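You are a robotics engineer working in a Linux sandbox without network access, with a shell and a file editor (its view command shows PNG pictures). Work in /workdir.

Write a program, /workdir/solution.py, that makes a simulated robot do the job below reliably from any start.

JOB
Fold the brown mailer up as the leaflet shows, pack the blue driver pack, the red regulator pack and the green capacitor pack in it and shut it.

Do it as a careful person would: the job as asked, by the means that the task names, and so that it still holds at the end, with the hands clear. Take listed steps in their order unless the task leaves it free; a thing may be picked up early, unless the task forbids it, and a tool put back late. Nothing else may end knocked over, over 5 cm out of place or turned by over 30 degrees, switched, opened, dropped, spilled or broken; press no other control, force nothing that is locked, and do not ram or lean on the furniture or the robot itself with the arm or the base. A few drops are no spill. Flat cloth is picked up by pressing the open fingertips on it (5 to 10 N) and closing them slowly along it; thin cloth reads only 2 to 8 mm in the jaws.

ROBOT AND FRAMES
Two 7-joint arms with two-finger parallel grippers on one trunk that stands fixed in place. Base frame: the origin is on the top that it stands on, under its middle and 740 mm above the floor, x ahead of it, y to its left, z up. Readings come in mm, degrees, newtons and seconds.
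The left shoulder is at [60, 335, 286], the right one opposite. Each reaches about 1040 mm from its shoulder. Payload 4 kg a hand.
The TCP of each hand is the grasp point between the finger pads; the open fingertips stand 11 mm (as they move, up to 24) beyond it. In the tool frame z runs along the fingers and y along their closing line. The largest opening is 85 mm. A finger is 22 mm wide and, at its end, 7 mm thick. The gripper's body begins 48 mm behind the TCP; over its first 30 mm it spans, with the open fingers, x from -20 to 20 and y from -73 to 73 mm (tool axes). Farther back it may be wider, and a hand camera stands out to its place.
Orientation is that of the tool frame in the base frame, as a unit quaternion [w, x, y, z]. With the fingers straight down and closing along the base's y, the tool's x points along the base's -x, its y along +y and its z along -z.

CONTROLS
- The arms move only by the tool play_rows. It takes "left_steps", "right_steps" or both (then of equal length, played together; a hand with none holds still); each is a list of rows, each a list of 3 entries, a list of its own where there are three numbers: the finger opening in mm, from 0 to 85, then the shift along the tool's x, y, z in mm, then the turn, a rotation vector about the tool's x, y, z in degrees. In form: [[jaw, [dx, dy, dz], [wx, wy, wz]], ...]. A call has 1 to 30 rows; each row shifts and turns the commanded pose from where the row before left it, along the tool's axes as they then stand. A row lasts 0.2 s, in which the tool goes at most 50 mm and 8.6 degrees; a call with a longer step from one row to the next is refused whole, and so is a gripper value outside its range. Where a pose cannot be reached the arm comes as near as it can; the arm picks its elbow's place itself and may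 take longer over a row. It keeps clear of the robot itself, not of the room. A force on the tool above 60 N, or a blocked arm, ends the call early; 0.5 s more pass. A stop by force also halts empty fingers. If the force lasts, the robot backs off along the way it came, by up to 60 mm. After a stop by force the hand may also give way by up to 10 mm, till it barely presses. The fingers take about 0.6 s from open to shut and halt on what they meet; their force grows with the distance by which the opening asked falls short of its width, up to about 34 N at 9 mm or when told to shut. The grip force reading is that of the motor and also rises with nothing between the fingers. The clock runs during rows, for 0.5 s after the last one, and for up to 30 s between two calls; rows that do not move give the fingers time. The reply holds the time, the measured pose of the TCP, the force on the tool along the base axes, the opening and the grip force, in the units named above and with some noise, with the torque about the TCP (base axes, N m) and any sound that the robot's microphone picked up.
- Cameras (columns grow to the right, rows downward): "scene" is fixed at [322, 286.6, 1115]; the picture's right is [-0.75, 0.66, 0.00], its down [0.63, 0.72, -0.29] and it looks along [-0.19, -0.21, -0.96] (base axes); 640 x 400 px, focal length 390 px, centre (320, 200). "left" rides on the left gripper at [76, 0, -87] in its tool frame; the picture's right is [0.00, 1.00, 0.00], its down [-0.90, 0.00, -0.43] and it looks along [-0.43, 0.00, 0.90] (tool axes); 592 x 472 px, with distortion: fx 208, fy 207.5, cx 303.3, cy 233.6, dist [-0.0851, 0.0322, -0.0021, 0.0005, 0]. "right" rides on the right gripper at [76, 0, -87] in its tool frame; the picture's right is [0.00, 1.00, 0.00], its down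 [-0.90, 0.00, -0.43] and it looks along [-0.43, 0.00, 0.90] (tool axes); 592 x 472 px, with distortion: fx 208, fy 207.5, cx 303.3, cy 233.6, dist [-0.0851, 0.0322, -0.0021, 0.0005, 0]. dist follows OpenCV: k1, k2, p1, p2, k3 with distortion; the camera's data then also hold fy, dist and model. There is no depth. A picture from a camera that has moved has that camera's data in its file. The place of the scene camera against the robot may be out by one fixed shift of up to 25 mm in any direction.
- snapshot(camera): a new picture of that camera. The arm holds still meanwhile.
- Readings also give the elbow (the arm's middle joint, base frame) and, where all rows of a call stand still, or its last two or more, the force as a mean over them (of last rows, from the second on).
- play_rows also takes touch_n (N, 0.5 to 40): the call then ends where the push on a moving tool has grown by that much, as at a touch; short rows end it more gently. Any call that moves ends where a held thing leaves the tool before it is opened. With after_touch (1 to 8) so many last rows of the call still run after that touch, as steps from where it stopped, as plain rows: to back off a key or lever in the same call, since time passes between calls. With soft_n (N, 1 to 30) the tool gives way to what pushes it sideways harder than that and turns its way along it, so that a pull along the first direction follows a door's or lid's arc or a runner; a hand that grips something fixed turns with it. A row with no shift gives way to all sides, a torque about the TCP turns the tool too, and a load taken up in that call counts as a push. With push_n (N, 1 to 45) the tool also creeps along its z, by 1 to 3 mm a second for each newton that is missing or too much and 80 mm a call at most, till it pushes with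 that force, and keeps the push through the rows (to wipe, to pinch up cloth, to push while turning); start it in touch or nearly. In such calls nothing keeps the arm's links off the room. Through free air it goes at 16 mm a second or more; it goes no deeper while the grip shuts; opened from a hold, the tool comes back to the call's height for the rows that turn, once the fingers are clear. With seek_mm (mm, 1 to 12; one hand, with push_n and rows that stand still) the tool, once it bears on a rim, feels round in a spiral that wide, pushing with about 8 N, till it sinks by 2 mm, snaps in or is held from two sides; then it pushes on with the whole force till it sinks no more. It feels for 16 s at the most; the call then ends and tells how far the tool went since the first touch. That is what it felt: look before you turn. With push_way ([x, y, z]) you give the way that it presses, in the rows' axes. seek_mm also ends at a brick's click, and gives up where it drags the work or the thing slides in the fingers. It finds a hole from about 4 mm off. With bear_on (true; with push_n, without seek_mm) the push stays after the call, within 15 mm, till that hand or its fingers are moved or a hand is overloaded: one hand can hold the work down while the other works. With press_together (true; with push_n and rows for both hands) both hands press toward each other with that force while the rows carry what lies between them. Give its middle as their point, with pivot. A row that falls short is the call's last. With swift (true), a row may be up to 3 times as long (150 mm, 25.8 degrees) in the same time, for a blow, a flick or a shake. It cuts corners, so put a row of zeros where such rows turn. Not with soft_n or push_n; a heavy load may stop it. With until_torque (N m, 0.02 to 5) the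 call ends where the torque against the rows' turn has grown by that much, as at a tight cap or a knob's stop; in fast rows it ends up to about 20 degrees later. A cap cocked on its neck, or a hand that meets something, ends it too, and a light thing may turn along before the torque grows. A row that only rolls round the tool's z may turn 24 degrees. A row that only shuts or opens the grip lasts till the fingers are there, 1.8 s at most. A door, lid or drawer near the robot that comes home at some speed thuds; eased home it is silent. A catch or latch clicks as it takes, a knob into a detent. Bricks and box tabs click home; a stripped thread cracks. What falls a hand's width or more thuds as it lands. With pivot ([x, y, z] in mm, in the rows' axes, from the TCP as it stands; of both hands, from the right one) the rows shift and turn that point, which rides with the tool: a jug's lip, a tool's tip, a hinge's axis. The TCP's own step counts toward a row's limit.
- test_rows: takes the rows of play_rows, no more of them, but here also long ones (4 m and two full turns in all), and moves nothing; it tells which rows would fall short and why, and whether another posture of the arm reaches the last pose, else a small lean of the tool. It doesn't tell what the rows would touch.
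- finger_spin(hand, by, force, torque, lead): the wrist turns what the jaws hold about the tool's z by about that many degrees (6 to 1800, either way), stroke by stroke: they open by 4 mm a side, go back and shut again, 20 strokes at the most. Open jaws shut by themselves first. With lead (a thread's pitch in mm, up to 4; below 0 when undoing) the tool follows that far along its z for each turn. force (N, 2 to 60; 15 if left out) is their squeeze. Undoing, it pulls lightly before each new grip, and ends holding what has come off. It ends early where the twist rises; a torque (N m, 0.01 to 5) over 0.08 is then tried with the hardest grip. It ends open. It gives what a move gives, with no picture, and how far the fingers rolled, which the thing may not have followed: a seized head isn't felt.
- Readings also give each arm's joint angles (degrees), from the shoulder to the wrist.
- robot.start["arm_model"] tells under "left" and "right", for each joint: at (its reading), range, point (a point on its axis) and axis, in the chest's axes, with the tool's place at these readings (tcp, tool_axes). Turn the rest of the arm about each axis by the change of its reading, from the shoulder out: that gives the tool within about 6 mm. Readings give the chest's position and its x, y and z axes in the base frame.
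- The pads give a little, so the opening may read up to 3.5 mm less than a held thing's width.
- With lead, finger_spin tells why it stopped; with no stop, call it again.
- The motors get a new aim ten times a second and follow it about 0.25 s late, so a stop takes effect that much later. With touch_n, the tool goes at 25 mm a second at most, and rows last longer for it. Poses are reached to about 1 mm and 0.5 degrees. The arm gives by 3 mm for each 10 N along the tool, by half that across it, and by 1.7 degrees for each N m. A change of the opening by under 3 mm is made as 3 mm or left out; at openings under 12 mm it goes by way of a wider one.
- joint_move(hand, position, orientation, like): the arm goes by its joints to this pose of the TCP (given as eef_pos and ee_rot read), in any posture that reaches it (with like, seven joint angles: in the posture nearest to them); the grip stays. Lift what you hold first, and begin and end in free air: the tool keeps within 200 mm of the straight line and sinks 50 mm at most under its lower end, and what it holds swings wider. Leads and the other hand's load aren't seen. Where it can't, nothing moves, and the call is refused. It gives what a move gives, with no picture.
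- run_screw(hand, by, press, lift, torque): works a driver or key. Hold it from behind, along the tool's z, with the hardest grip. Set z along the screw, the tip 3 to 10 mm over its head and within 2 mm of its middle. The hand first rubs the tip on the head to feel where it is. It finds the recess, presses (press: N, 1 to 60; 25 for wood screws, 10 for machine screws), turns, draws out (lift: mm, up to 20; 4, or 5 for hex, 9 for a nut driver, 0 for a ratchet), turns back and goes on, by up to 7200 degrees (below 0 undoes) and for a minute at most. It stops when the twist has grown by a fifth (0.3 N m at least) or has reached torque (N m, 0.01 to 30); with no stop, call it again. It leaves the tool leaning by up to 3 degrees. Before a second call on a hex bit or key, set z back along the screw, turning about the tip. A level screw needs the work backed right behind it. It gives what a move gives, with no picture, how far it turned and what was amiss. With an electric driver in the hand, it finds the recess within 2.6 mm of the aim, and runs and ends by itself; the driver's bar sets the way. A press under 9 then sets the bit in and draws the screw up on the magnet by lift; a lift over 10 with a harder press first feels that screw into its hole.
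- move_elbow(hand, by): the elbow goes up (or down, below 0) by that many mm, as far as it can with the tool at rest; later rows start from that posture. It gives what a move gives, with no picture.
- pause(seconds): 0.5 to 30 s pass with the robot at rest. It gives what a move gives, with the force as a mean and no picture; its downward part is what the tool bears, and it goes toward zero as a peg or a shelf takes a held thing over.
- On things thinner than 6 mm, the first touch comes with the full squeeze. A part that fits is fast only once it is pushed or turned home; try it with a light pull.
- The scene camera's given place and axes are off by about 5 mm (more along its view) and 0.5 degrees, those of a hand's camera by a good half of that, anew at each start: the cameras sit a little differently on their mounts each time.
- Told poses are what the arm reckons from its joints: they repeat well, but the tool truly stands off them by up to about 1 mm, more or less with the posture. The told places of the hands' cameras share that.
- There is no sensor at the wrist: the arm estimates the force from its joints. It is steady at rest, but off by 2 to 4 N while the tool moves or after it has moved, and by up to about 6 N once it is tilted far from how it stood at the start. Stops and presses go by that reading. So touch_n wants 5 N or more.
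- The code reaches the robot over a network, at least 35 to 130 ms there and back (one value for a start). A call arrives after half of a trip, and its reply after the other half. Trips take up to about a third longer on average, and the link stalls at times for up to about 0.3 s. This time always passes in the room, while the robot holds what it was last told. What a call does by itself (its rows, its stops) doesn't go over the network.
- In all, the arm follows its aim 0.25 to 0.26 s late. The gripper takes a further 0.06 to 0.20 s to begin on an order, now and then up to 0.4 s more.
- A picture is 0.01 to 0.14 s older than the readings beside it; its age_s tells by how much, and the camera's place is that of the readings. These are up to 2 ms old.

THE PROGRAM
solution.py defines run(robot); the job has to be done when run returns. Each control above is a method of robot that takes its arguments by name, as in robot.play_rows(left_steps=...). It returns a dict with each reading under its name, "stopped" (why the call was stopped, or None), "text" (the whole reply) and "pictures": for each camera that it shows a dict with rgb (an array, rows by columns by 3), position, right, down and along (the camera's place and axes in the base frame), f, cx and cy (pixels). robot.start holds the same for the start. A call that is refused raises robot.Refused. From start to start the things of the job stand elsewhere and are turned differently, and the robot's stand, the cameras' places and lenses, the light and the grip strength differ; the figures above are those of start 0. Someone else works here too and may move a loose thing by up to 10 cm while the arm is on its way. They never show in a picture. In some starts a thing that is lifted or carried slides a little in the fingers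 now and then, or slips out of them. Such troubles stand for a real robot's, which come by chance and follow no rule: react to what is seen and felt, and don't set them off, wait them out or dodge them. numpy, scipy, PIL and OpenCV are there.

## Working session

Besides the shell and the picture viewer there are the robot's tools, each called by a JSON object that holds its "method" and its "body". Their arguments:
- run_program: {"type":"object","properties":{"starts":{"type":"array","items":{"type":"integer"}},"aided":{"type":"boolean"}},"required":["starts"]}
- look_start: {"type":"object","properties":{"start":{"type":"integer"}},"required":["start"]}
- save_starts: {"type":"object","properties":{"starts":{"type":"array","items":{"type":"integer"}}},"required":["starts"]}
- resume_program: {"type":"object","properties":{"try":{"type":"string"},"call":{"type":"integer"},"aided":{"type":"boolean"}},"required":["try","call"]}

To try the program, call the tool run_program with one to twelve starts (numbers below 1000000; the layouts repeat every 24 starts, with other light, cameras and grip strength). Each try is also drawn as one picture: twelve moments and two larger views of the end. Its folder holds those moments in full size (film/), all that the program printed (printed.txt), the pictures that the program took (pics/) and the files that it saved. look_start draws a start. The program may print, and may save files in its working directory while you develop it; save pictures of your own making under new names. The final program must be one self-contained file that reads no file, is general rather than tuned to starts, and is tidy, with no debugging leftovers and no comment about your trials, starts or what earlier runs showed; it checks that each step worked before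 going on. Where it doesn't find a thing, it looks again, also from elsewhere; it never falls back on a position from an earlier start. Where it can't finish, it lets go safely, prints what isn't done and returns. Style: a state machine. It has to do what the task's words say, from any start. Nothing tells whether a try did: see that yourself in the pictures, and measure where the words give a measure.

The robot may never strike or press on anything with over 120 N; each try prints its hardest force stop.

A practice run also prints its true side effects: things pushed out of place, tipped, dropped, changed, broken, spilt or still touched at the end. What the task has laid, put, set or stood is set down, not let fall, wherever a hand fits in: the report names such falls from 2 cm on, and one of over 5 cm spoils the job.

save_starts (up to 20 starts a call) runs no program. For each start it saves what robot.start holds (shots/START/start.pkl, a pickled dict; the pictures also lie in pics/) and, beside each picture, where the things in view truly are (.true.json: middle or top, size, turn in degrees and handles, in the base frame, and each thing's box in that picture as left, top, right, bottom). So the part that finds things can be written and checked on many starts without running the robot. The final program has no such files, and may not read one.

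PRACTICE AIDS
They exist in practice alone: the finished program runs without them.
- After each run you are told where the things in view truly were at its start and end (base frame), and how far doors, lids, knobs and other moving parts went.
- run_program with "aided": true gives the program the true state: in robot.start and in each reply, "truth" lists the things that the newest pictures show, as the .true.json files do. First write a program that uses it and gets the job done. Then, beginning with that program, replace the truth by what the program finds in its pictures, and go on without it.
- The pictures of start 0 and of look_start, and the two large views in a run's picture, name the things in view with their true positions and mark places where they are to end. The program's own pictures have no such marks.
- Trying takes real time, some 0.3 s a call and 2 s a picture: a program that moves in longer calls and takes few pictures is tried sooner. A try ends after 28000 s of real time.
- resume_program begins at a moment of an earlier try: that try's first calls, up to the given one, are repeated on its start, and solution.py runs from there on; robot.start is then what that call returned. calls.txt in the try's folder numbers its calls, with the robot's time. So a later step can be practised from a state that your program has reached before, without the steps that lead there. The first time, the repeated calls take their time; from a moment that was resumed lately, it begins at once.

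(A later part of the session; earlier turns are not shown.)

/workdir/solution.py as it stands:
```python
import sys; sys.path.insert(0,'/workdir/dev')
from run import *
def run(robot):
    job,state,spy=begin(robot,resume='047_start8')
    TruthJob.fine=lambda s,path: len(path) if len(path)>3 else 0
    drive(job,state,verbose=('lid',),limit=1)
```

```bash
cd /workdir; ls; ls dev; wc -l dev/*.py solution.py
```

```text
dev
old
pics
runs
shots
solution.py
start0
tmp
__pycache__
a_geom.py
b_kin.py
build.py
c_model.py
clear.py
d_bot.py
ed.py
f_ops.py
g_plan.py
go.sh
h_job.py
i_steps.py
lg.sh
lib0.py
maps.py
maps2.py
mock.py
offclear.py
offplan.py
post.py
py
rooms.py
run.py
sheet.py
starts.pkl
steps.sh
vis0.py
x.py
   149 dev/a_geom.py
   107 dev/b_kin.py
     5 dev/build.py
    78 dev/c_model.py
    50 dev/clear.py
    99 dev/d_bot.py
     4 dev/ed.py
   332 dev/f_ops.py
   293 dev/g_plan.py
   315 dev/h_job.py
   140 dev/i_steps.py
    78 dev/lib0.py
    17 dev/maps.py
    29 dev/maps2.py
    83 dev/mock.py
    27 dev/offclear.py
    35 dev/offplan.py
    12 dev/post.py
    16 dev/rooms.py
   113 dev/run.py
     8 dev/sheet.py
    15 dev/vis0.py
   117 dev/x.py
     6 solution.py
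  2128 total
```

```bash
cd /workdir; cat dev/a_geom.py dev/c_model.py dev/d_bot.py
```

```text
import re
from itertools import groupby, product

import cv2
import numpy as np
from scipy import ndimage, sparse
from scipy.sparse.csgraph import dijkstra
from scipy.spatial import cKDTree
from scipy.spatial.transform import Rotation

HANDS = ("left", "right")
OTHER = {"left": "right", "right": "left"}
SIDE = {"left": 1, "right": -1}
EX, EY, EZ = np.eye(3)


# ---------------------------------------------------------------- geometry

def vec(*values):
    return np.array(values, float)


def unit(v):
    return np.asarray(v, float) / np.linalg.norm(v)


def dot(a, b):
    return a[..., 0] * b[..., 0] + a[..., 1] * b[..., 1] + a[..., 2] * b[..., 2]


def turn(axis, degrees):
    return Rotation.from_rotvec(unit(axis) * np.radians(degrees)).as_matrix()


def cos(degrees):
    return np.cos(np.radians(degrees))


def sin(degrees):
    return np.sin(np.radians(degrees))


def wrap(degrees):
    return degrees - 360.0 * np.rint(degrees / 360.0)


def upright(camera_side):
    """Tool orientation with the fingers straight down and the camera on the given side."""
    x = unit([camera_side[0], camera_side[1], 0.0])
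    return np.column_stack([x, np.cross(-EZ, x), -EZ])


def lean(toward, degrees):
    """Rotation that tips the wrist of an upright hand toward a level direction."""
    return turn(np.cross(EZ, toward), degrees)


class Place:
    """A frame lying on the table: origin and turn about the vertical."""

    def __init__(self, x, y, yaw):
        self.x, self.y, self.yaw = float(x), float(y), float(yaw)
        self.origin = vec(x, y, 0)
        self.axes = turn(EZ, yaw)

    def to_base(self, points):
        return np.asarray(points, float) @ self.axes.T + self.origin

    def from_base(self, points):
        return (np.asarray(points, float) - self.origin) @ self.axes

    def poses(self, path):
        return [Pose(self.to_base(p.at), self.axes @ p.axes, p.jaw, p.rows) for p in path]

    def __repr__(self):
        return f"({self.x:.1f}, {self.y:.1f}, {self.yaw:.1f} deg)"


class Pose:
    """A waypoint of a hand: TCP, tool axes, opening, and the least number of rows to get there."""

    def __init__(self, at, axes, jaw, rows=1):
        self.at, self.axes, self.jaw, self.rows = np.asarray(at, float), axes, float(jaw), rows

    def moved(self, shift=(0, 0, 0), jaw=None, rows=1):
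        return Pose(self.at + np.asarray(shift, float), self.axes, self.jaw if jaw is None else jaw, rows)

    def back(self, distance, jaw=None, rows=1):
        return self.moved(-distance * self.axes[:, 2], jaw, rows)

    def raised(self, height):
        return self.moved((0, 0, max(0.0, height - self.at[2])))

    def swung(self, axis, centre, degrees, rows=1):
        spin = turn(axis, degrees)
        return Pose(centre + spin @ (self.at - centre), spin @ self.axes, self.jaw, rows)

    def kept(self, seconds):
        return self.moved(rows=round(5 * seconds))


FINGER_HALF_WIDTH = 11.0
FINGER_THICKNESS = 7.5


def tip_reach(jaw):
    """How far the fingertips stand beyond the TCP at this opening."""
    return np.sqrt(57.15 ** 2 - (jaw / 2 - 5.3) ** 2) - 32.9


def tip_corners(axes, jaw, finger=None):
    """Corners of the fingertips' ends from the TCP; `finger` is a direction that picks one of the two."""
    sides = (-1, 1) if finger is None else (np.sign(axes[:, 1] @ finger),)
    corners = [(sx * FINGER_HALF_WIDTH, sy * (jaw / 2 + t), tip_reach(jaw))
               for sx in (-1, 1) for sy in sides for t in (0, FINGER_THICKNESS)]
    return np.array(corners) @ axes.T


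def tip_at(point, axes, jaw=0.0, toward=(), finger=None, rows=1):
    """The pose that puts the middle of the fingertip at `point`, or, along each of the
    mutually square directions in `toward`, its foremost corner."""
    corners = tip_corners(axes, jaw, finger)
    offset = corners.mean(0)
    for direction in toward:
        offset = offset + direction * ((corners @ direction).max() - offset @ direction)
    return Pose(np.asarray(point, float) - offset, axes, jaw, rows)


def angle_between(a, b):
    return np.degrees(np.arccos(np.clip((np.sum(a.axes * b.axes) - 1) / 2, -1, 1)))


def between(a, b, share):
    spin = Rotation.from_matrix(a.axes.T @ b.axes).as_rotvec()
    return Pose(a.at + share * (b.at - a.at), a.axes @ Rotation.from_rotvec(share * spin).as_matrix(),
                a.jaw + share * (b.jaw - a.jaw))


def spread(start, path, step, swing):
    """The path cut into steps of at most `step` mm and `swing` degrees."""
    poses = []
    for goal in path:
        angle = angle_between(start, goal)
        count = int(max(goal.rows, np.ceil(np.linalg.norm(goal.at - start.at) / step), np.ceil(angle / swing)))
        for i in range(1, count + 1):
            poses.append(between(start, goal, i / count).moved(jaw=goal.jaw))
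        start = goal
    return poses



# ---------------------------------------------------------------- the mailer
# Its frame: origin under the middle of the bottom, x along the length, y toward the lid.

CARD = 3.0
HALF_LENGTH, HALF_WIDTH, WALL = 98.0, 59.0, 67.0
EAR_CREASE, WING_CREASE = 95.0, 87.0
WALL_TOP, INNER_WALL, SIDE_END = 7.0, 65.0, 237.0
LID, FLAP = 115.0, 62.0


def mirrored(half):
    return half + [(-x, y) for x, y in reversed(half)]


def mailer_panels():
    """name: (parent, point on the crease, way from the crease into the panel, flat outline)"""
    panels = {
        "bottom": (None, (0, 0), (0, 1), mirrored([(98, -59), (98, 59)])),
        "front": ("bottom", (0, -59), (0, -1),
                  mirrored([(4, -116.5), (9, -121), (10, -126), (95, -126), (95, -59)])),
        "back": ("bottom", (0, 59), (0, 1), mirrored([(95, 59), (95, 126)])),
        "lid": ("back", (0, 126), (0, 1), mirrored([(87, 126), (87, 241)])),
        "flap": ("lid", (0, 241), (0, 1), mirrored([(83, 241), (83, 280), (80, 292), (72, 300), (60, 303)])),
    }
    for s in (1, -1):
        for name, parent, crease, outline in (
                ("front ear", "front", 95, [(95, -61), (150, -61), (150, -111), (128, -123), (95, -123)]),
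                ("back ear", "back", 95, [(95, 61), (150, 61), (150, 111), (128, 123), (95, 123)]),
                ("outer", "bottom", 98, [(98, -59), (165, -59), (165, 59), (98, 59)]),
                ("top", ("outer", s), 165, [(165, -57), (172, -57), (172, 57), (165, 57)]),
                ("inner", ("top", s), 172, [(172, -56), (237, -54), (237, 54), (172, 56)]),
                ("wing", "lid", 87, [(87, 130), (115, 143), (137, 162), (146, 180), (146, 215),
                                     (135, 228), (87, 238)])):
            panels[name, s] = (parent, (s * crease, 0), (s, 0), [(s * x, y) for x, y in outline])
    return panels


PANELS = mailer_panels()


def panel_frames(angles):
    """For each panel the turn and shift that take it from the flat blank to where it stands."""
    frames = {"bottom": (np.eye(3), np.zeros(3))}
    for name, (parent, point, way, _) in PANELS.items():
        if parent is not None:
            fold = cv2.Rodrigues(np.radians(angles.get(name, 0.0)) * vec(way[1], -way[0], 0))[0]
            pivot = vec(*point, CARD / 2)
            axes, shift = frames[parent]
            frames[name] = (axes @ fold, axes @ (pivot - fold @ pivot) + shift)
    return frames


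def on_panel(angles, name, x, y, z=CARD / 2):
    axes, shift = panel_frames(angles)[name]
    return axes @ vec(x, y, z) + shift


def panel_points(outline, step):
    """Points along a panel's outline and over its face."""
    corners = np.array(outline, np.float32)
    points = [p for a, b in zip(corners, np.roll(corners, -1, 0))
              for p in np.linspace(a, b, int(np.linalg.norm(b - a) / step) + 1, endpoint=False)]
    xs, ys = (np.arange(low + step, high - step / 2, 1.5 * step) for low, high in zip(corners.min(0), corners.max(0)))
    points += [(x, y) for x in xs for y in ys if cv2.pointPolygonTest(corners, (float(x), float(y)), False) > 0]
    return np.column_stack([points, np.full(len(points), CARD / 2)])


PANEL_POINTS = {name: panel_points(panel[3], 30) for name, panel in PANELS.items()}


def mailer_points(angles):
    frames = panel_frames(angles)
    return np.vstack([points @ frames[name][0].T + frames[name][1] for name, points in PANEL_POINTS.items()])


PACKS = {"red": vec(75, 46, 22), "green": vec(70, 36, 22), "blue": vec(100, 40, 22)}


# ---------------------------------------------------------------- moving the hands

class Trouble(Exception):
    """A step went otherwise than planned."""


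class Hands:
    """Both arms: keeps the readings and the pose that each hand was last sent to."""

    def __init__(self, robot):
        self.robot = robot
        self.reading = dict(robot.start)
        self.aim = {hand: self.pose(hand) for hand in HANDS}
        self.laden = False

    def pose(self, hand):
        w, x, y, z = self.reading[hand + "_ee_rot"]
        return Pose(self.reading[hand + "_eef_pos"], Rotation.from_quat([x, y, z, w]).as_matrix(),
                    np.clip(self.width(hand), 0, 85))

    def width(self, hand):
        return self.reading[hand + "_grip_width"]

    def joints(self, hand):
        return np.array(self.reading[hand + "_joint angles"], float)

    def force(self, hand):
        return np.array(self.reading[hand + "_wrist_force"], float)

    def note(self, reply):
        self.reading.update(reply)
        return reply

    def wait(self, seconds):
        self.note(self.robot.pause(seconds=seconds))

    def look(self, camera):
        return self.note(self.robot.snapshot(camera=camera))["pictures"][camera]

    def resync(self, hand):
        self.aim[hand] = self.pose(hand).moved(jaw=self.aim[hand].jaw)

    def rows(self, hand, poses):
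        rows, last = [], self.aim[hand]
        for pose in poses:
            spin = Rotation.from_matrix(last.axes.T @ pose.axes).as_rotvec()
            rows.append([pose.jaw, (last.axes.T @ (pose.at - last.at)).tolist(), np.degrees(spin).tolist()])
            last = pose
        return rows

    def play(self, paths, step=45.0, swing=8.0, **options):
        """Moves the hands along their paths together; returns why that was stopped, or None. Card
        that slips off the fingertips stops a call too: then the rest of the path is taken up again."""
        poses = {hand: spread(self.aim[hand], path, step, swing) for hand, path in paths.items()}
        count = max(len(p) for p in poses.values())
        poses = {hand: p + p[-1:] * (count - len(p)) for hand, p in poses.items()}
        while count:
            part = {hand: p[:30] for hand, p in poses.items()}
            steps = {hand + "_steps": self.rows(hand, p) for hand, p in part.items()}
            stopped = self.note(self.robot.play_rows(**steps, **options))["stopped"]
            row = re.search(r"row (\d+)", stopped or "")
            done = min(int(row[1]) if row else 30, count)
            self.aim.update({hand: p[done - 1] for hand, p in part.items()})
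            short = [hand for hand in part if np.linalg.norm(self.pose(hand).at - self.aim[hand].at) > 25]
            if stopped or short:
                aims = dict(self.aim)
                for hand in HANDS:
                    self.resync(hand)
                if self.laden or "left the tool" not in (stopped or ""):
                    return stopped or f"the {short[0]} arm fell short"
                for hand in HANDS:
                    if hand not in paths and np.linalg.norm(aims[hand].at - self.aim[hand].at) > 2:
                        self.go(hand, [aims[hand]])
                return self.play({hand: p[done:] or p[-1:] for hand, p in poses.items()}, step, swing, **options)
            poses, count = {hand: p[done:] for hand, p in poses.items()}, count - done
        return None

    def go(self, hand, path, step=45.0, swing=8.0):
        stopped = self.play({hand: path}, step, swing)
        if stopped:
            raise Trouble(stopped)

    def joints_allow(self, hand, path):
        poses = [path[i] for i in np.unique(np.linspace(0, len(path) - 1, 30).astype(int))]
        return "at its end" not in self.robot.test_rows(**{hand + "_steps": self.rows(hand, poses)})["text"]

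    def joint_move(self, hand, pose, like):
        x, y, z, w = Rotation.from_matrix(pose.axes).as_quat().tolist()
        try:
            reply = self.robot.joint_move(hand=hand, position=pose.at.tolist(), orientation=[w, x, y, z],
                                          like=[float(angle) for angle in like])
        except self.robot.Refused as refusal:
            raise Trouble(str(refusal)) from refusal
        self.note(reply)
        self.resync(hand)
        if reply["stopped"]:
            raise Trouble(reply["stopped"])
```

```bash
cd /workdir; cat dev/f_ops.py; cat solution.py
```

```text
# ---------------------------------------------------------------- hand paths, in the mailer's frame

CLEAR_HEIGHT = 330.0
SQUARE = 88.5
FRONT_CREASE, BACK_CREASE = vec(0, -HALF_WIDTH, CARD / 2), vec(0, HALF_WIDTH, CARD / 2)


class Way:
    """One way to do a step: the stages of the working hand's path, the other hand's holds, the points
    that need the table under them, and the take of a pack that the mailer has to leave room for."""

    def __init__(self, stages, holds=(), feet=(), take=None):
        self.stages, self.holds, self.feet, self.take = stages, holds, feet, take
        self.work = [pose for stage in stages for pose in stage]


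def way_up(pose):
    """Straight up till the hand is over the mailer, then on to the clear height, turning upright."""
    righted = Rotation.align_vectors([-EZ], [pose.axes[:, 2]])[0].as_matrix() @ pose.axes
    return [pose.raised(200), Pose(pose.raised(CLEAR_HEIGHT).at, righted, pose.jaw)]


def from_above(path):
    return [*way_up(path[0])[::-1], *path, *way_up(path[-1])]


def corner_at(point, axes, corner=(0, 0), jaw=0.0, rows=1):
    """The pose that puts a point of the fingertips (x and y in the tool's frame) at `point`."""
    return Pose(np.asarray(point, float) - axes @ vec(*corner, tip_reach(jaw)), axes, jaw, rows)


class Crease:
    """A crease lying on the table, with the fingertip poses for raising the panel beyond it."""

    def __init__(self, point, out):
        self.point, self.out = vec(*point, 0), vec(*out, 0)

    def tip(self, far, high, tilt, rows=1):
        """Shut fingers leaning outward, their leading edge so far out from the crease and so high."""
        axes = lean(self.out, tilt) @ upright(self.out)
        return corner_at(self.point + far * self.out + high * EZ, axes, (-FINGER_HALF_WIDTH, 0), rows=rows)

    def behind(self, radius, angle, tilt, rows=1):
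        """The leading edge on the outer face of the panel when that stands at `angle`."""
        return self.tip(radius * cos(angle) + CARD / 2 * sin(angle),
                        CARD / 2 + radius * sin(angle) - CARD / 2 * cos(angle), tilt, rows)


def press(point, axes, depth):
    """Comes down on the card with shut fingers and bears on it."""
    return [tip_at(point + lift * EZ, axes, toward=(-EZ,), rows=rows) for lift, rows in ((80, 1), (7, 1), (-depth, 3))]


def pinch(shut, jaw):
    return [shut.back(75, jaw), shut.moved(jaw=jaw), shut.moved(rows=4)]


def front_pinches(height, jaw):
    """The ways to take the standing front wall by its faces, each under (x, camera side, lean)."""
    choices = [(s * x, s * camera, s * tilt) for s in (1, -1)
               for x, camera, tilt in ((45, -1, 20), (45, 1, 20), (25, 1, 0), (25, -1, 30))]
    return {(x, camera, tilt): pinch(corner_at((x, -HALF_WIDTH, height), lean(EX, tilt) @ upright(camera * EX))
                                     .swung(EX, FRONT_CREASE, 90 - SQUARE), jaw)
            for x, camera, tilt in choices}


DEEP_PINCHES, SHALLOW_PINCHES = front_pinches(14, 45), front_pinches(52, 32)


def cages():
    """Pairs of paths that each slide a fingertip into a nook of the flat blank, so that the two carry it."""
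    nooks = {"wing": ((172, 138), (124, 132)), "flap": ((125, 275), (95, 246.5)), "ear": ((188, -94), (162, -68.5))}

    def slide(name, side, camera):
        start, end = (vec(side * x, y, 0) for x, y in nooks[name])
        return [corner_at(point + z * EZ, upright(camera * EX), rows=rows)
                for point, z, rows in ((start, 70, 1), (start, 7, 1), (start, -0.5, 2), (end, -0.5, 6))]

    slides = {key: slide(*key) for key in product(nooks, (1, -1), (1, -1))}
    return [(slides[a], slides[b]) for a in slides for b in slides if a[1] != b[1] and "wing" in (a[0], b[0])]


CAGES = cages()


def pushing(angles, name, x, y, axes, top=None, rows=1):
    """Shut fingers against the outer face of a panel, the middle of their tips level with the panel's
    point (x, y). `top` is the y of a free edge that the fingers cross."""
    frame, shift = panel_frames(angles)[name]
    corners = tip_corners(axes, 0.0) @ frame
    middle = corners.mean(0)
    corners = corners - middle
    if top is not None:
        shaft = -axes[:, 2] @ frame
        corners = np.vstack([corners, corners + np.outer((top - y - corners[:, 1]) / shaft[1], shaft)])
    return Pose(frame @ (vec(x, y, -corners[:, 2].max()) - middle) + shift, axes, 0.0, rows)


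def front_wall_ways(angles, floor):
    """Lifts the wall's edge by friction, gets under it, and folds it so far over that it springs back upright."""
    ways = []
    for s in (1, -1):
        crease = Crease((-25 * s, -HALF_WIDTH), (0, -1))
        lift = [crease.tip(74, 25, 0), crease.tip(74, 8, 0), crease.tip(74, floor, 0, 2), crease.tip(74, floor, 0),
                crease.tip(58, floor, 0, 3), crease.tip(58, floor, 0, 4),
                *[crease.behind(58, a, 0) for a in (5, 12, 20, 28, 36, 45)], crease.behind(58, 45, 0, 12),
                crease.behind(80, 45, 0)]
        fold = [crease.tip(85, 20, 25), crease.tip(80, 9, 25), crease.tip(62, 9, 25)]
        fold += [crease.behind(52, a, tilt) for a, tilt in ((20, 25), (30, 30), (45, 35), (60, 35), (75, 35), (90, 35),
                                                            (105, 35), (120, 32), (135, 28), (147, 24), (159, 22))]
        leave = [fold[-1].kept(7.5), *[crease.behind(52, a, 30) for a in (135, 120, 105, 90, 70)], crease.tip(45, 70, 30)]
        stages = [(lift if angles["front"] < 15 else []) + fold + leave]
        for toward, tilt, camera in ((45, 15, 0), (45, 15, 90), (45, 15, 180), (0, 25, 0), (0, 25, 90), (0, 13, 90)):
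            axes = lean(vec(s * cos(toward), sin(toward), 0), tilt) @ upright((s * cos(camera), sin(camera)))
            ways.append(Way(stages, [press(vec(20 * s, 42, CARD), axes, 14)], feet=[(20 * s, 42), (0, -30)]))
    return ways


def tipped(pose, side, degrees):
    """The pose of a hand that holds the mailer once that is tipped up at one side."""
    return pose.swung(EY, vec(-side * HALF_LENGTH, 0, 0), -degrees * side)


def back_wall_ways():
    """Tips the blank sideways to get under the flap, raises lid and wall together, then comes in
    low behind the wall and folds that over."""
    ways = []
    hold = press(vec(0, -10, CARD), lean(-EY, 17) @ upright(-EY), 11)
    for side in (1, -1):
        crease = Crease((42 * side, HALF_WIDTH), (0, 1))
        under = [crease.tip(265, 50, 38), crease.tip(265, 15, 38), crease.tip(228, 15, 38)]
        fold = [crease.behind(*step) for step in ((224, 5, 38), (220, 15, 38), (218, 30, 40), (216, 45, 45), (216, 60, 45),
                                                  (216, 75, 45), (216, 90, 45), (216, 102, 45), (216, 102, 45, 12),
                                                  (216, 80, 50), (216, 60, 55), (200, 35, 55))]
        low = [crease.behind(*step) for step in ((55, 55, 55), (55, 70, 55), (52, 85, 50), (52, 100, 45), (52, 115, 40),
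                                                 (52, 128, 35), (52, 138, 30))]
        fold += [crease.tip(90, 48, 55), *low, low[-1].kept(7.5), *low[-2::-1], crease.tip(90, 40, 55), crease.tip(190, 60, 55)]
        for (x, _, _), grip in DEEP_PINCHES.items():
            if x * side > 0:
                ways.append(Way([under, fold], [grip, [tipped(grip[-1], side, 12)], hold], feet=[(0, -50), (0, 30)]))
    return ways


def ear_path(angles, wall, side):
    """Swings an ear round its crease from behind, far enough for it to spring back square."""
    if wall == "back":
        steps = ((0, 36, 40, 5), (30, 32, 40, 8), (60, 28, 38, 10), (90, 22, 35, 12), (120, 20, 30, 14),
                 (140, 20, 27, 15), (157, 20, 25, 15))
    else:
        steps = [(a, 38, 15, ahead) for a, ahead in ((-35, 5), (0, 5), (30, 3), (60, 0), (90, 0), (120, 0), (140, 0), (155, 0))]
    way, out, name = (1 if wall == "back" else -1), side * EX, (wall + " ear", side)
    sweep = [pushing({**angles, name: angle}, name, side * (EAR_CREASE + 38), way * (HALF_WIDTH + high),
                     lean(out, tilt) @ lean(-EY, ahead) @ upright(out), top=way * (HALF_WIDTH + 62))
             for angle, high, tilt, ahead in steps]
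    first, last = sweep[0].moved((0, 14 * way, 0)), sweep[-4].moved(15 * out)
    return [first.back(70), first, *sweep, sweep[-1].kept(4.5), *sweep[-2:-5:-1], last, last.back(70)]


def ear_ways(angles, side, walls):
    angles = {**angles, "front": SQUARE}
    stages = [ear_path(angles, wall, side) for wall in walls]
    return [Way([[path[0].moved((0, 0, 50)), *path] for path in stages], [grip])
            for (x, _, tilt), grip in DEEP_PINCHES.items() if x * side < 0 and tilt != 0]


def roll_pose(side, x, z, tilt, jaw, back=True, rows=1):
    """The tip of the finger nearer the middle at (x, z), by its back or by its pad."""
    axes = lean(side * EX, tilt) @ upright(-EY)
    inner = -np.sign(side * axes[0, 1])
    return corner_at((side * x, -8, z), axes, (0, inner * (jaw / 2 + FINGER_THICKNESS * back)), jaw, rows)


def roll_stages(side):
    """Gets under the inner wall, carries it up and over, pinches it against the outer wall, and
    presses the tabs home."""
    under = [roll_pose(side, x, z, 40, 0) for x, z in ((265, 60), (262, 10), (222, 10))]
    up = [roll_pose(side, 98 + r * cos(a), 1.5 + r * sin(a), tilt, jaw) for a, r, tilt, jaw in
          ((12, 122, 40, 0), (25, 120, 40, 0), (40, 119, 40, 0), (55, 118, 38, 30), (70, 117, 34, 60),
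           (85, 116, 30, 60), (100, 114, 28, 60))]
    over = [roll_pose(side, 93 - 50 * sin(a), 68 + 50 * cos(a), tilt, jaw, rows=2) for a, tilt, jaw in
            ((40, 28, 60), (60, 28, 60), (80, 25, 58), (100, 20, 52))]
    down = [roll_pose(side, x, z, tilt, jaw, False, 3) for x, z, tilt, jaw in
            ((52, 45, 14, 50), (51, 31, 8, 51), (60, 18, 3, 41), (72, 11, 0, 28), (82, 10, 0, 18))]
    shut = corner_at((side * 94.5, -8, 10), upright(-EY), rows=5)
    seat = [shut, shut.moved(jaw=6, rows=6), shut.moved((0, 0, -7), 6, 4), shut.moved((0, 0, -2), 26, 4),
            shut.moved((0, 0, 74), 26)]
    home = [shut.moved((0, 14, z - 10), rows=rows) for z, rows in ((84, 4), (74, 1), (62, 4), (62, 4), (84, 2))]
    return [under, up + over + down, seat, home]


def side_ways(angles, side):
    """The first side is rolled with the back wall held square by its far ear, the second by the front wall."""
    stages = roll_stages(side)
    if angles["inner", -side] > 45:
        return [Way(stages, [grip, [tipped(grip[-1], side, 8)]])
                for (x, _, tilt), grip in DEEP_PINCHES.items() if x * side < 0 and tilt != 0]
    ways = []
    for ahead in (20, 30):
        shut = corner_at((-side * EAR_CREASE, 28, 30), lean(-EY, ahead) @ upright(-EY))
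        rise = [shut.swung(EX, BACK_CREASE, a - 90, 2) for a in np.linspace(angles["back"], SQUARE + 2, 5)]
        ways.append(Way(stages, [pinch(rise[0], 40) + rise[1:], [tipped(rise[-1], side, 8)]]))
    return ways


class Grasp:
    """A way to hold a pack across its width or by its ends, in the pack's frame. The hand leans along the
    pads; where it comes in askew, the shutting fingers turn the pack straight."""

    def __init__(self, name, camera, tilt, skew=0, by_ends=False):
        self.name, self.tilt, self.skew, self.width = name, tilt, skew, PACKS[name][0 if by_ends else 1]
        axes = turn(EZ, 90 * by_ends) @ lean(EX, tilt) @ upright(camera * EX)
        self.shut = tip_at(vec(0, 0, 8), axes, self.width, toward=(-EZ,)).moved(jaw=0, rows=4)
        wide = min(85, self.width + 30 + abs(skew))
        self.take = Place(0, 0, skew).poses([self.shut.moved((0, 0, 70), wide), self.shut.moved(jaw=wide), self.shut])

    def put(self, place, height):
        """Down from above and away again, with the pack's underside coming to rest at `height`."""
        down = place.poses([self.shut.moved((0, 0, height))])[0]
        return [down.moved((0, 0, 100 - height)), down, down.moved(jaw=self.width + 10, rows=4),
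                down.moved((0, 0, 100 - height), self.width + 10)]


def grasps(name, tilts):
    return [Grasp(name, camera, tilt) for tilt in tilts for camera in (1, -1)]


def awkward_grasps(name):
    turns = [(skew, False) for skew in (20, -20, 38, -38)] + [(0, True)] * int(PACKS[name][0] < 80)
    return [Grasp(name, camera, tilt, *how) for tilt in ALL_TILTS for camera in (1, -1) for how in turns]


PACKING_TILTS = (0, 20, -20, 33, -33)
ALL_TILTS = (*PACKING_TILTS, 10, -10, 45, -45, 55, -55)
BERTHS = {"red": (-33, 7, 90, CARD), "green": (28, 7, 90, CARD), "blue": (0, -8, 0, CARD + 22)}


def packing_ways(take):
    """Red and green lie across the box and blue along it on top of them; the hand keeps off the lid."""
    x, y, yaw, height = BERTHS[take.grasp.name]
    ways = []
    for berth in (Place(x, y, yaw), Place(x, y, yaw + 180)):
        path = take.grasp.put(berth, height)
        camera, _, fingers = path[0].axes.T
        if fingers[1] > -0.01 and (camera[1] < 0.1 or fingers[1] > 0.3):
            ways.append(Way([path], take=take))
    return ways


def with_panel(angles, name, path):
    """Poses given on the flat blank, carried along with one of its panels."""
    axes, shift = panel_frames(angles)[name]
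    return [Pose(axes @ pose.at + shift, axes @ pose.axes, pose.jaw, pose.rows) for pose in path]


def edgewise(side, slope, camera):
    """Tool axes for straddling the flat blank from one side of its far end."""
    z, x = vec(-side * cos(slope), -sin(slope), 0), camera * vec(-side * sin(slope), cos(slope), 0)
    return np.column_stack([x, np.cross(z, x), z])


def far_pinches(side):
    return [grip for (x, _, tilt), grip in SHALLOW_PINCHES.items() if x * side < 0 and tilt != 0]


def flap_ways(angles):
    """Takes the tuck flap by a corner and turns it round its crease."""
    ways = []
    for side, slope, camera in product((1, -1), (20, 45), (1, -1)):
        shut = corner_at((58 * side, 275, CARD / 2), edgewise(side, slope, camera))
        take = with_panel(angles, "flap", pinch(shut, 45))
        over, back = ([with_panel({**angles, "flap": a}, "flap", [shut])[0] for a in np.linspace(start, end, count)[1:]]
                      for start, end, count in ((angles["flap"], 116, 13), (116, 70, 6)))
        opened = back[-1].moved(jaw=35, rows=4)
        stages = [take, [*over, over[-1].kept(5), *back, opened, opened.back(75)]]
        ways += [Way(stages, [grip]) for grip in far_pinches(side)]
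    return ways


def wing_ways(angles, side, fold):
    """One finger swings the wing round its crease, and squeezes it toward the other, which is behind the lid."""
    ways = []
    for slope, camera in product((30, 45), (1, -1)):
        axes = edgewise(side, slope, camera)

        def at(angle, jaw=None, rows=1, radius=44):
            out, normal = vec(side * cos(angle), 0, sin(angle)), vec(-side * sin(angle), 0, cos(angle))
            point = vec(side * WING_CREASE, 180, CARD / 2) + radius * out - CARD / 2 * normal
            jaw = point[2] if jaw is None else jaw
            edge = np.sign(axes[2, 1]) * (jaw / 2 + FINGER_THICKNESS * (angle < 90))
            return corner_at(point, axes, (camera * FINGER_HALF_WIDTH, edge), jaw, rows)

        sweep = [at(a, 66, 2, radius) for a, radius in ((-20, 52), (0, 50), (20, 53), (40, 55), (60, 55), (80, 52), (100, 48))]
        sweep += [at(115, 52, 2, 46), at(130, 40, 2)]
        squeeze = [at(fold - 8, rows=2), at(fold, rows=2), at(fold, rows=33)]
        leave = [at(130, 40, 2), at(115, 50, 2), at(100, 60, 2), at(75, 60, 2)]
        path = with_panel(angles, "lid", [sweep[0].back(60), *sweep, *squeeze, *leave, leave[-1].back(60)])
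        ways += [Way([path], [grip]) for grip in far_pinches(side)]
    return ways


def lid_pose(angles, camera, lid, tilt, jaw, short=44, rows=1):
    """One fingertip on the lid, so far short of the flap's crease, and the other ahead of it."""
    axes = lean(EY, tilt) @ upright(camera * EX)
    point = on_panel({**angles, "lid": lid}, "lid", 0, 241 - short, 0)
    return corner_at(point, axes, (0, np.sign(axes[1, 1]) * jaw / 2), jaw, rows)


def wedge_pose(angles, camera, lid, flap):
    """One fingertip on the lid and one on the flap, which sets both their angles."""
    angles = {**angles, "lid": lid, "flap": flap}
    chord = on_panel(angles, "flap", 0, 241 + 36, 0) - on_panel(angles, "lid", 0, 241 - 44, 0)
    return lid_pose(angles, camera, lid, np.degrees(np.arctan2(chord[2], -chord[1])), np.linalg.norm(chord), rows=3)


def lid_ways(angles):
    """Brings the lid down with the flap held in behind the front wall, while the other hand bears on a side wall."""
    ways = []
    for side in (1, -1):
        camera = -side
        push = [lid_pose(angles, camera, *step) for step in
                ((min(angles["lid"], 0) - 8, 27, 85, 22), (0, 27, 85, 25), (15, 27, 85, 32), (30, 27, 85, 42))]
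        tuck = [wedge_pose(angles, camera, lid, flap) for lid, flap in
                ((33, 68), (39, 84), (45, 98), (50, 106), (55, 111), (61, 111), (67, 111))]
        shut = [lid_pose(angles, camera, lid, tilt, tuck[-1].jaw, rows=3) for lid, tilt in ((72, -17), (78, -9), (84, -3), (90, 0))]
        stages = [[push[0].back(60), *push], tuck, [*shut, shut[-1].moved((0, 0, -7), rows=3)]]
        for tilt in (18, 23, 28):
            axes = lean(side * EX, tilt) @ upright(side * EX)
            hold = [corner_at((side * 99.5, -8, 70 + lift), axes, (-2, 0), 66, rows) for lift, rows in ((60, 1), (7, 1), (-12, 3))]
            ways.append(Way(stages, [hold], feet=[(side * 80, -8)]))
    return ways
import sys; sys.path.insert(0,'/workdir/dev')
from run import *
def run(robot):
    job,state,spy=begin(robot,resume='047_start8')
    TruthJob.fine=lambda s,path: len(path) if len(path)>3 else 0
    drive(job,state,verbose=('lid',),limit=1)
```

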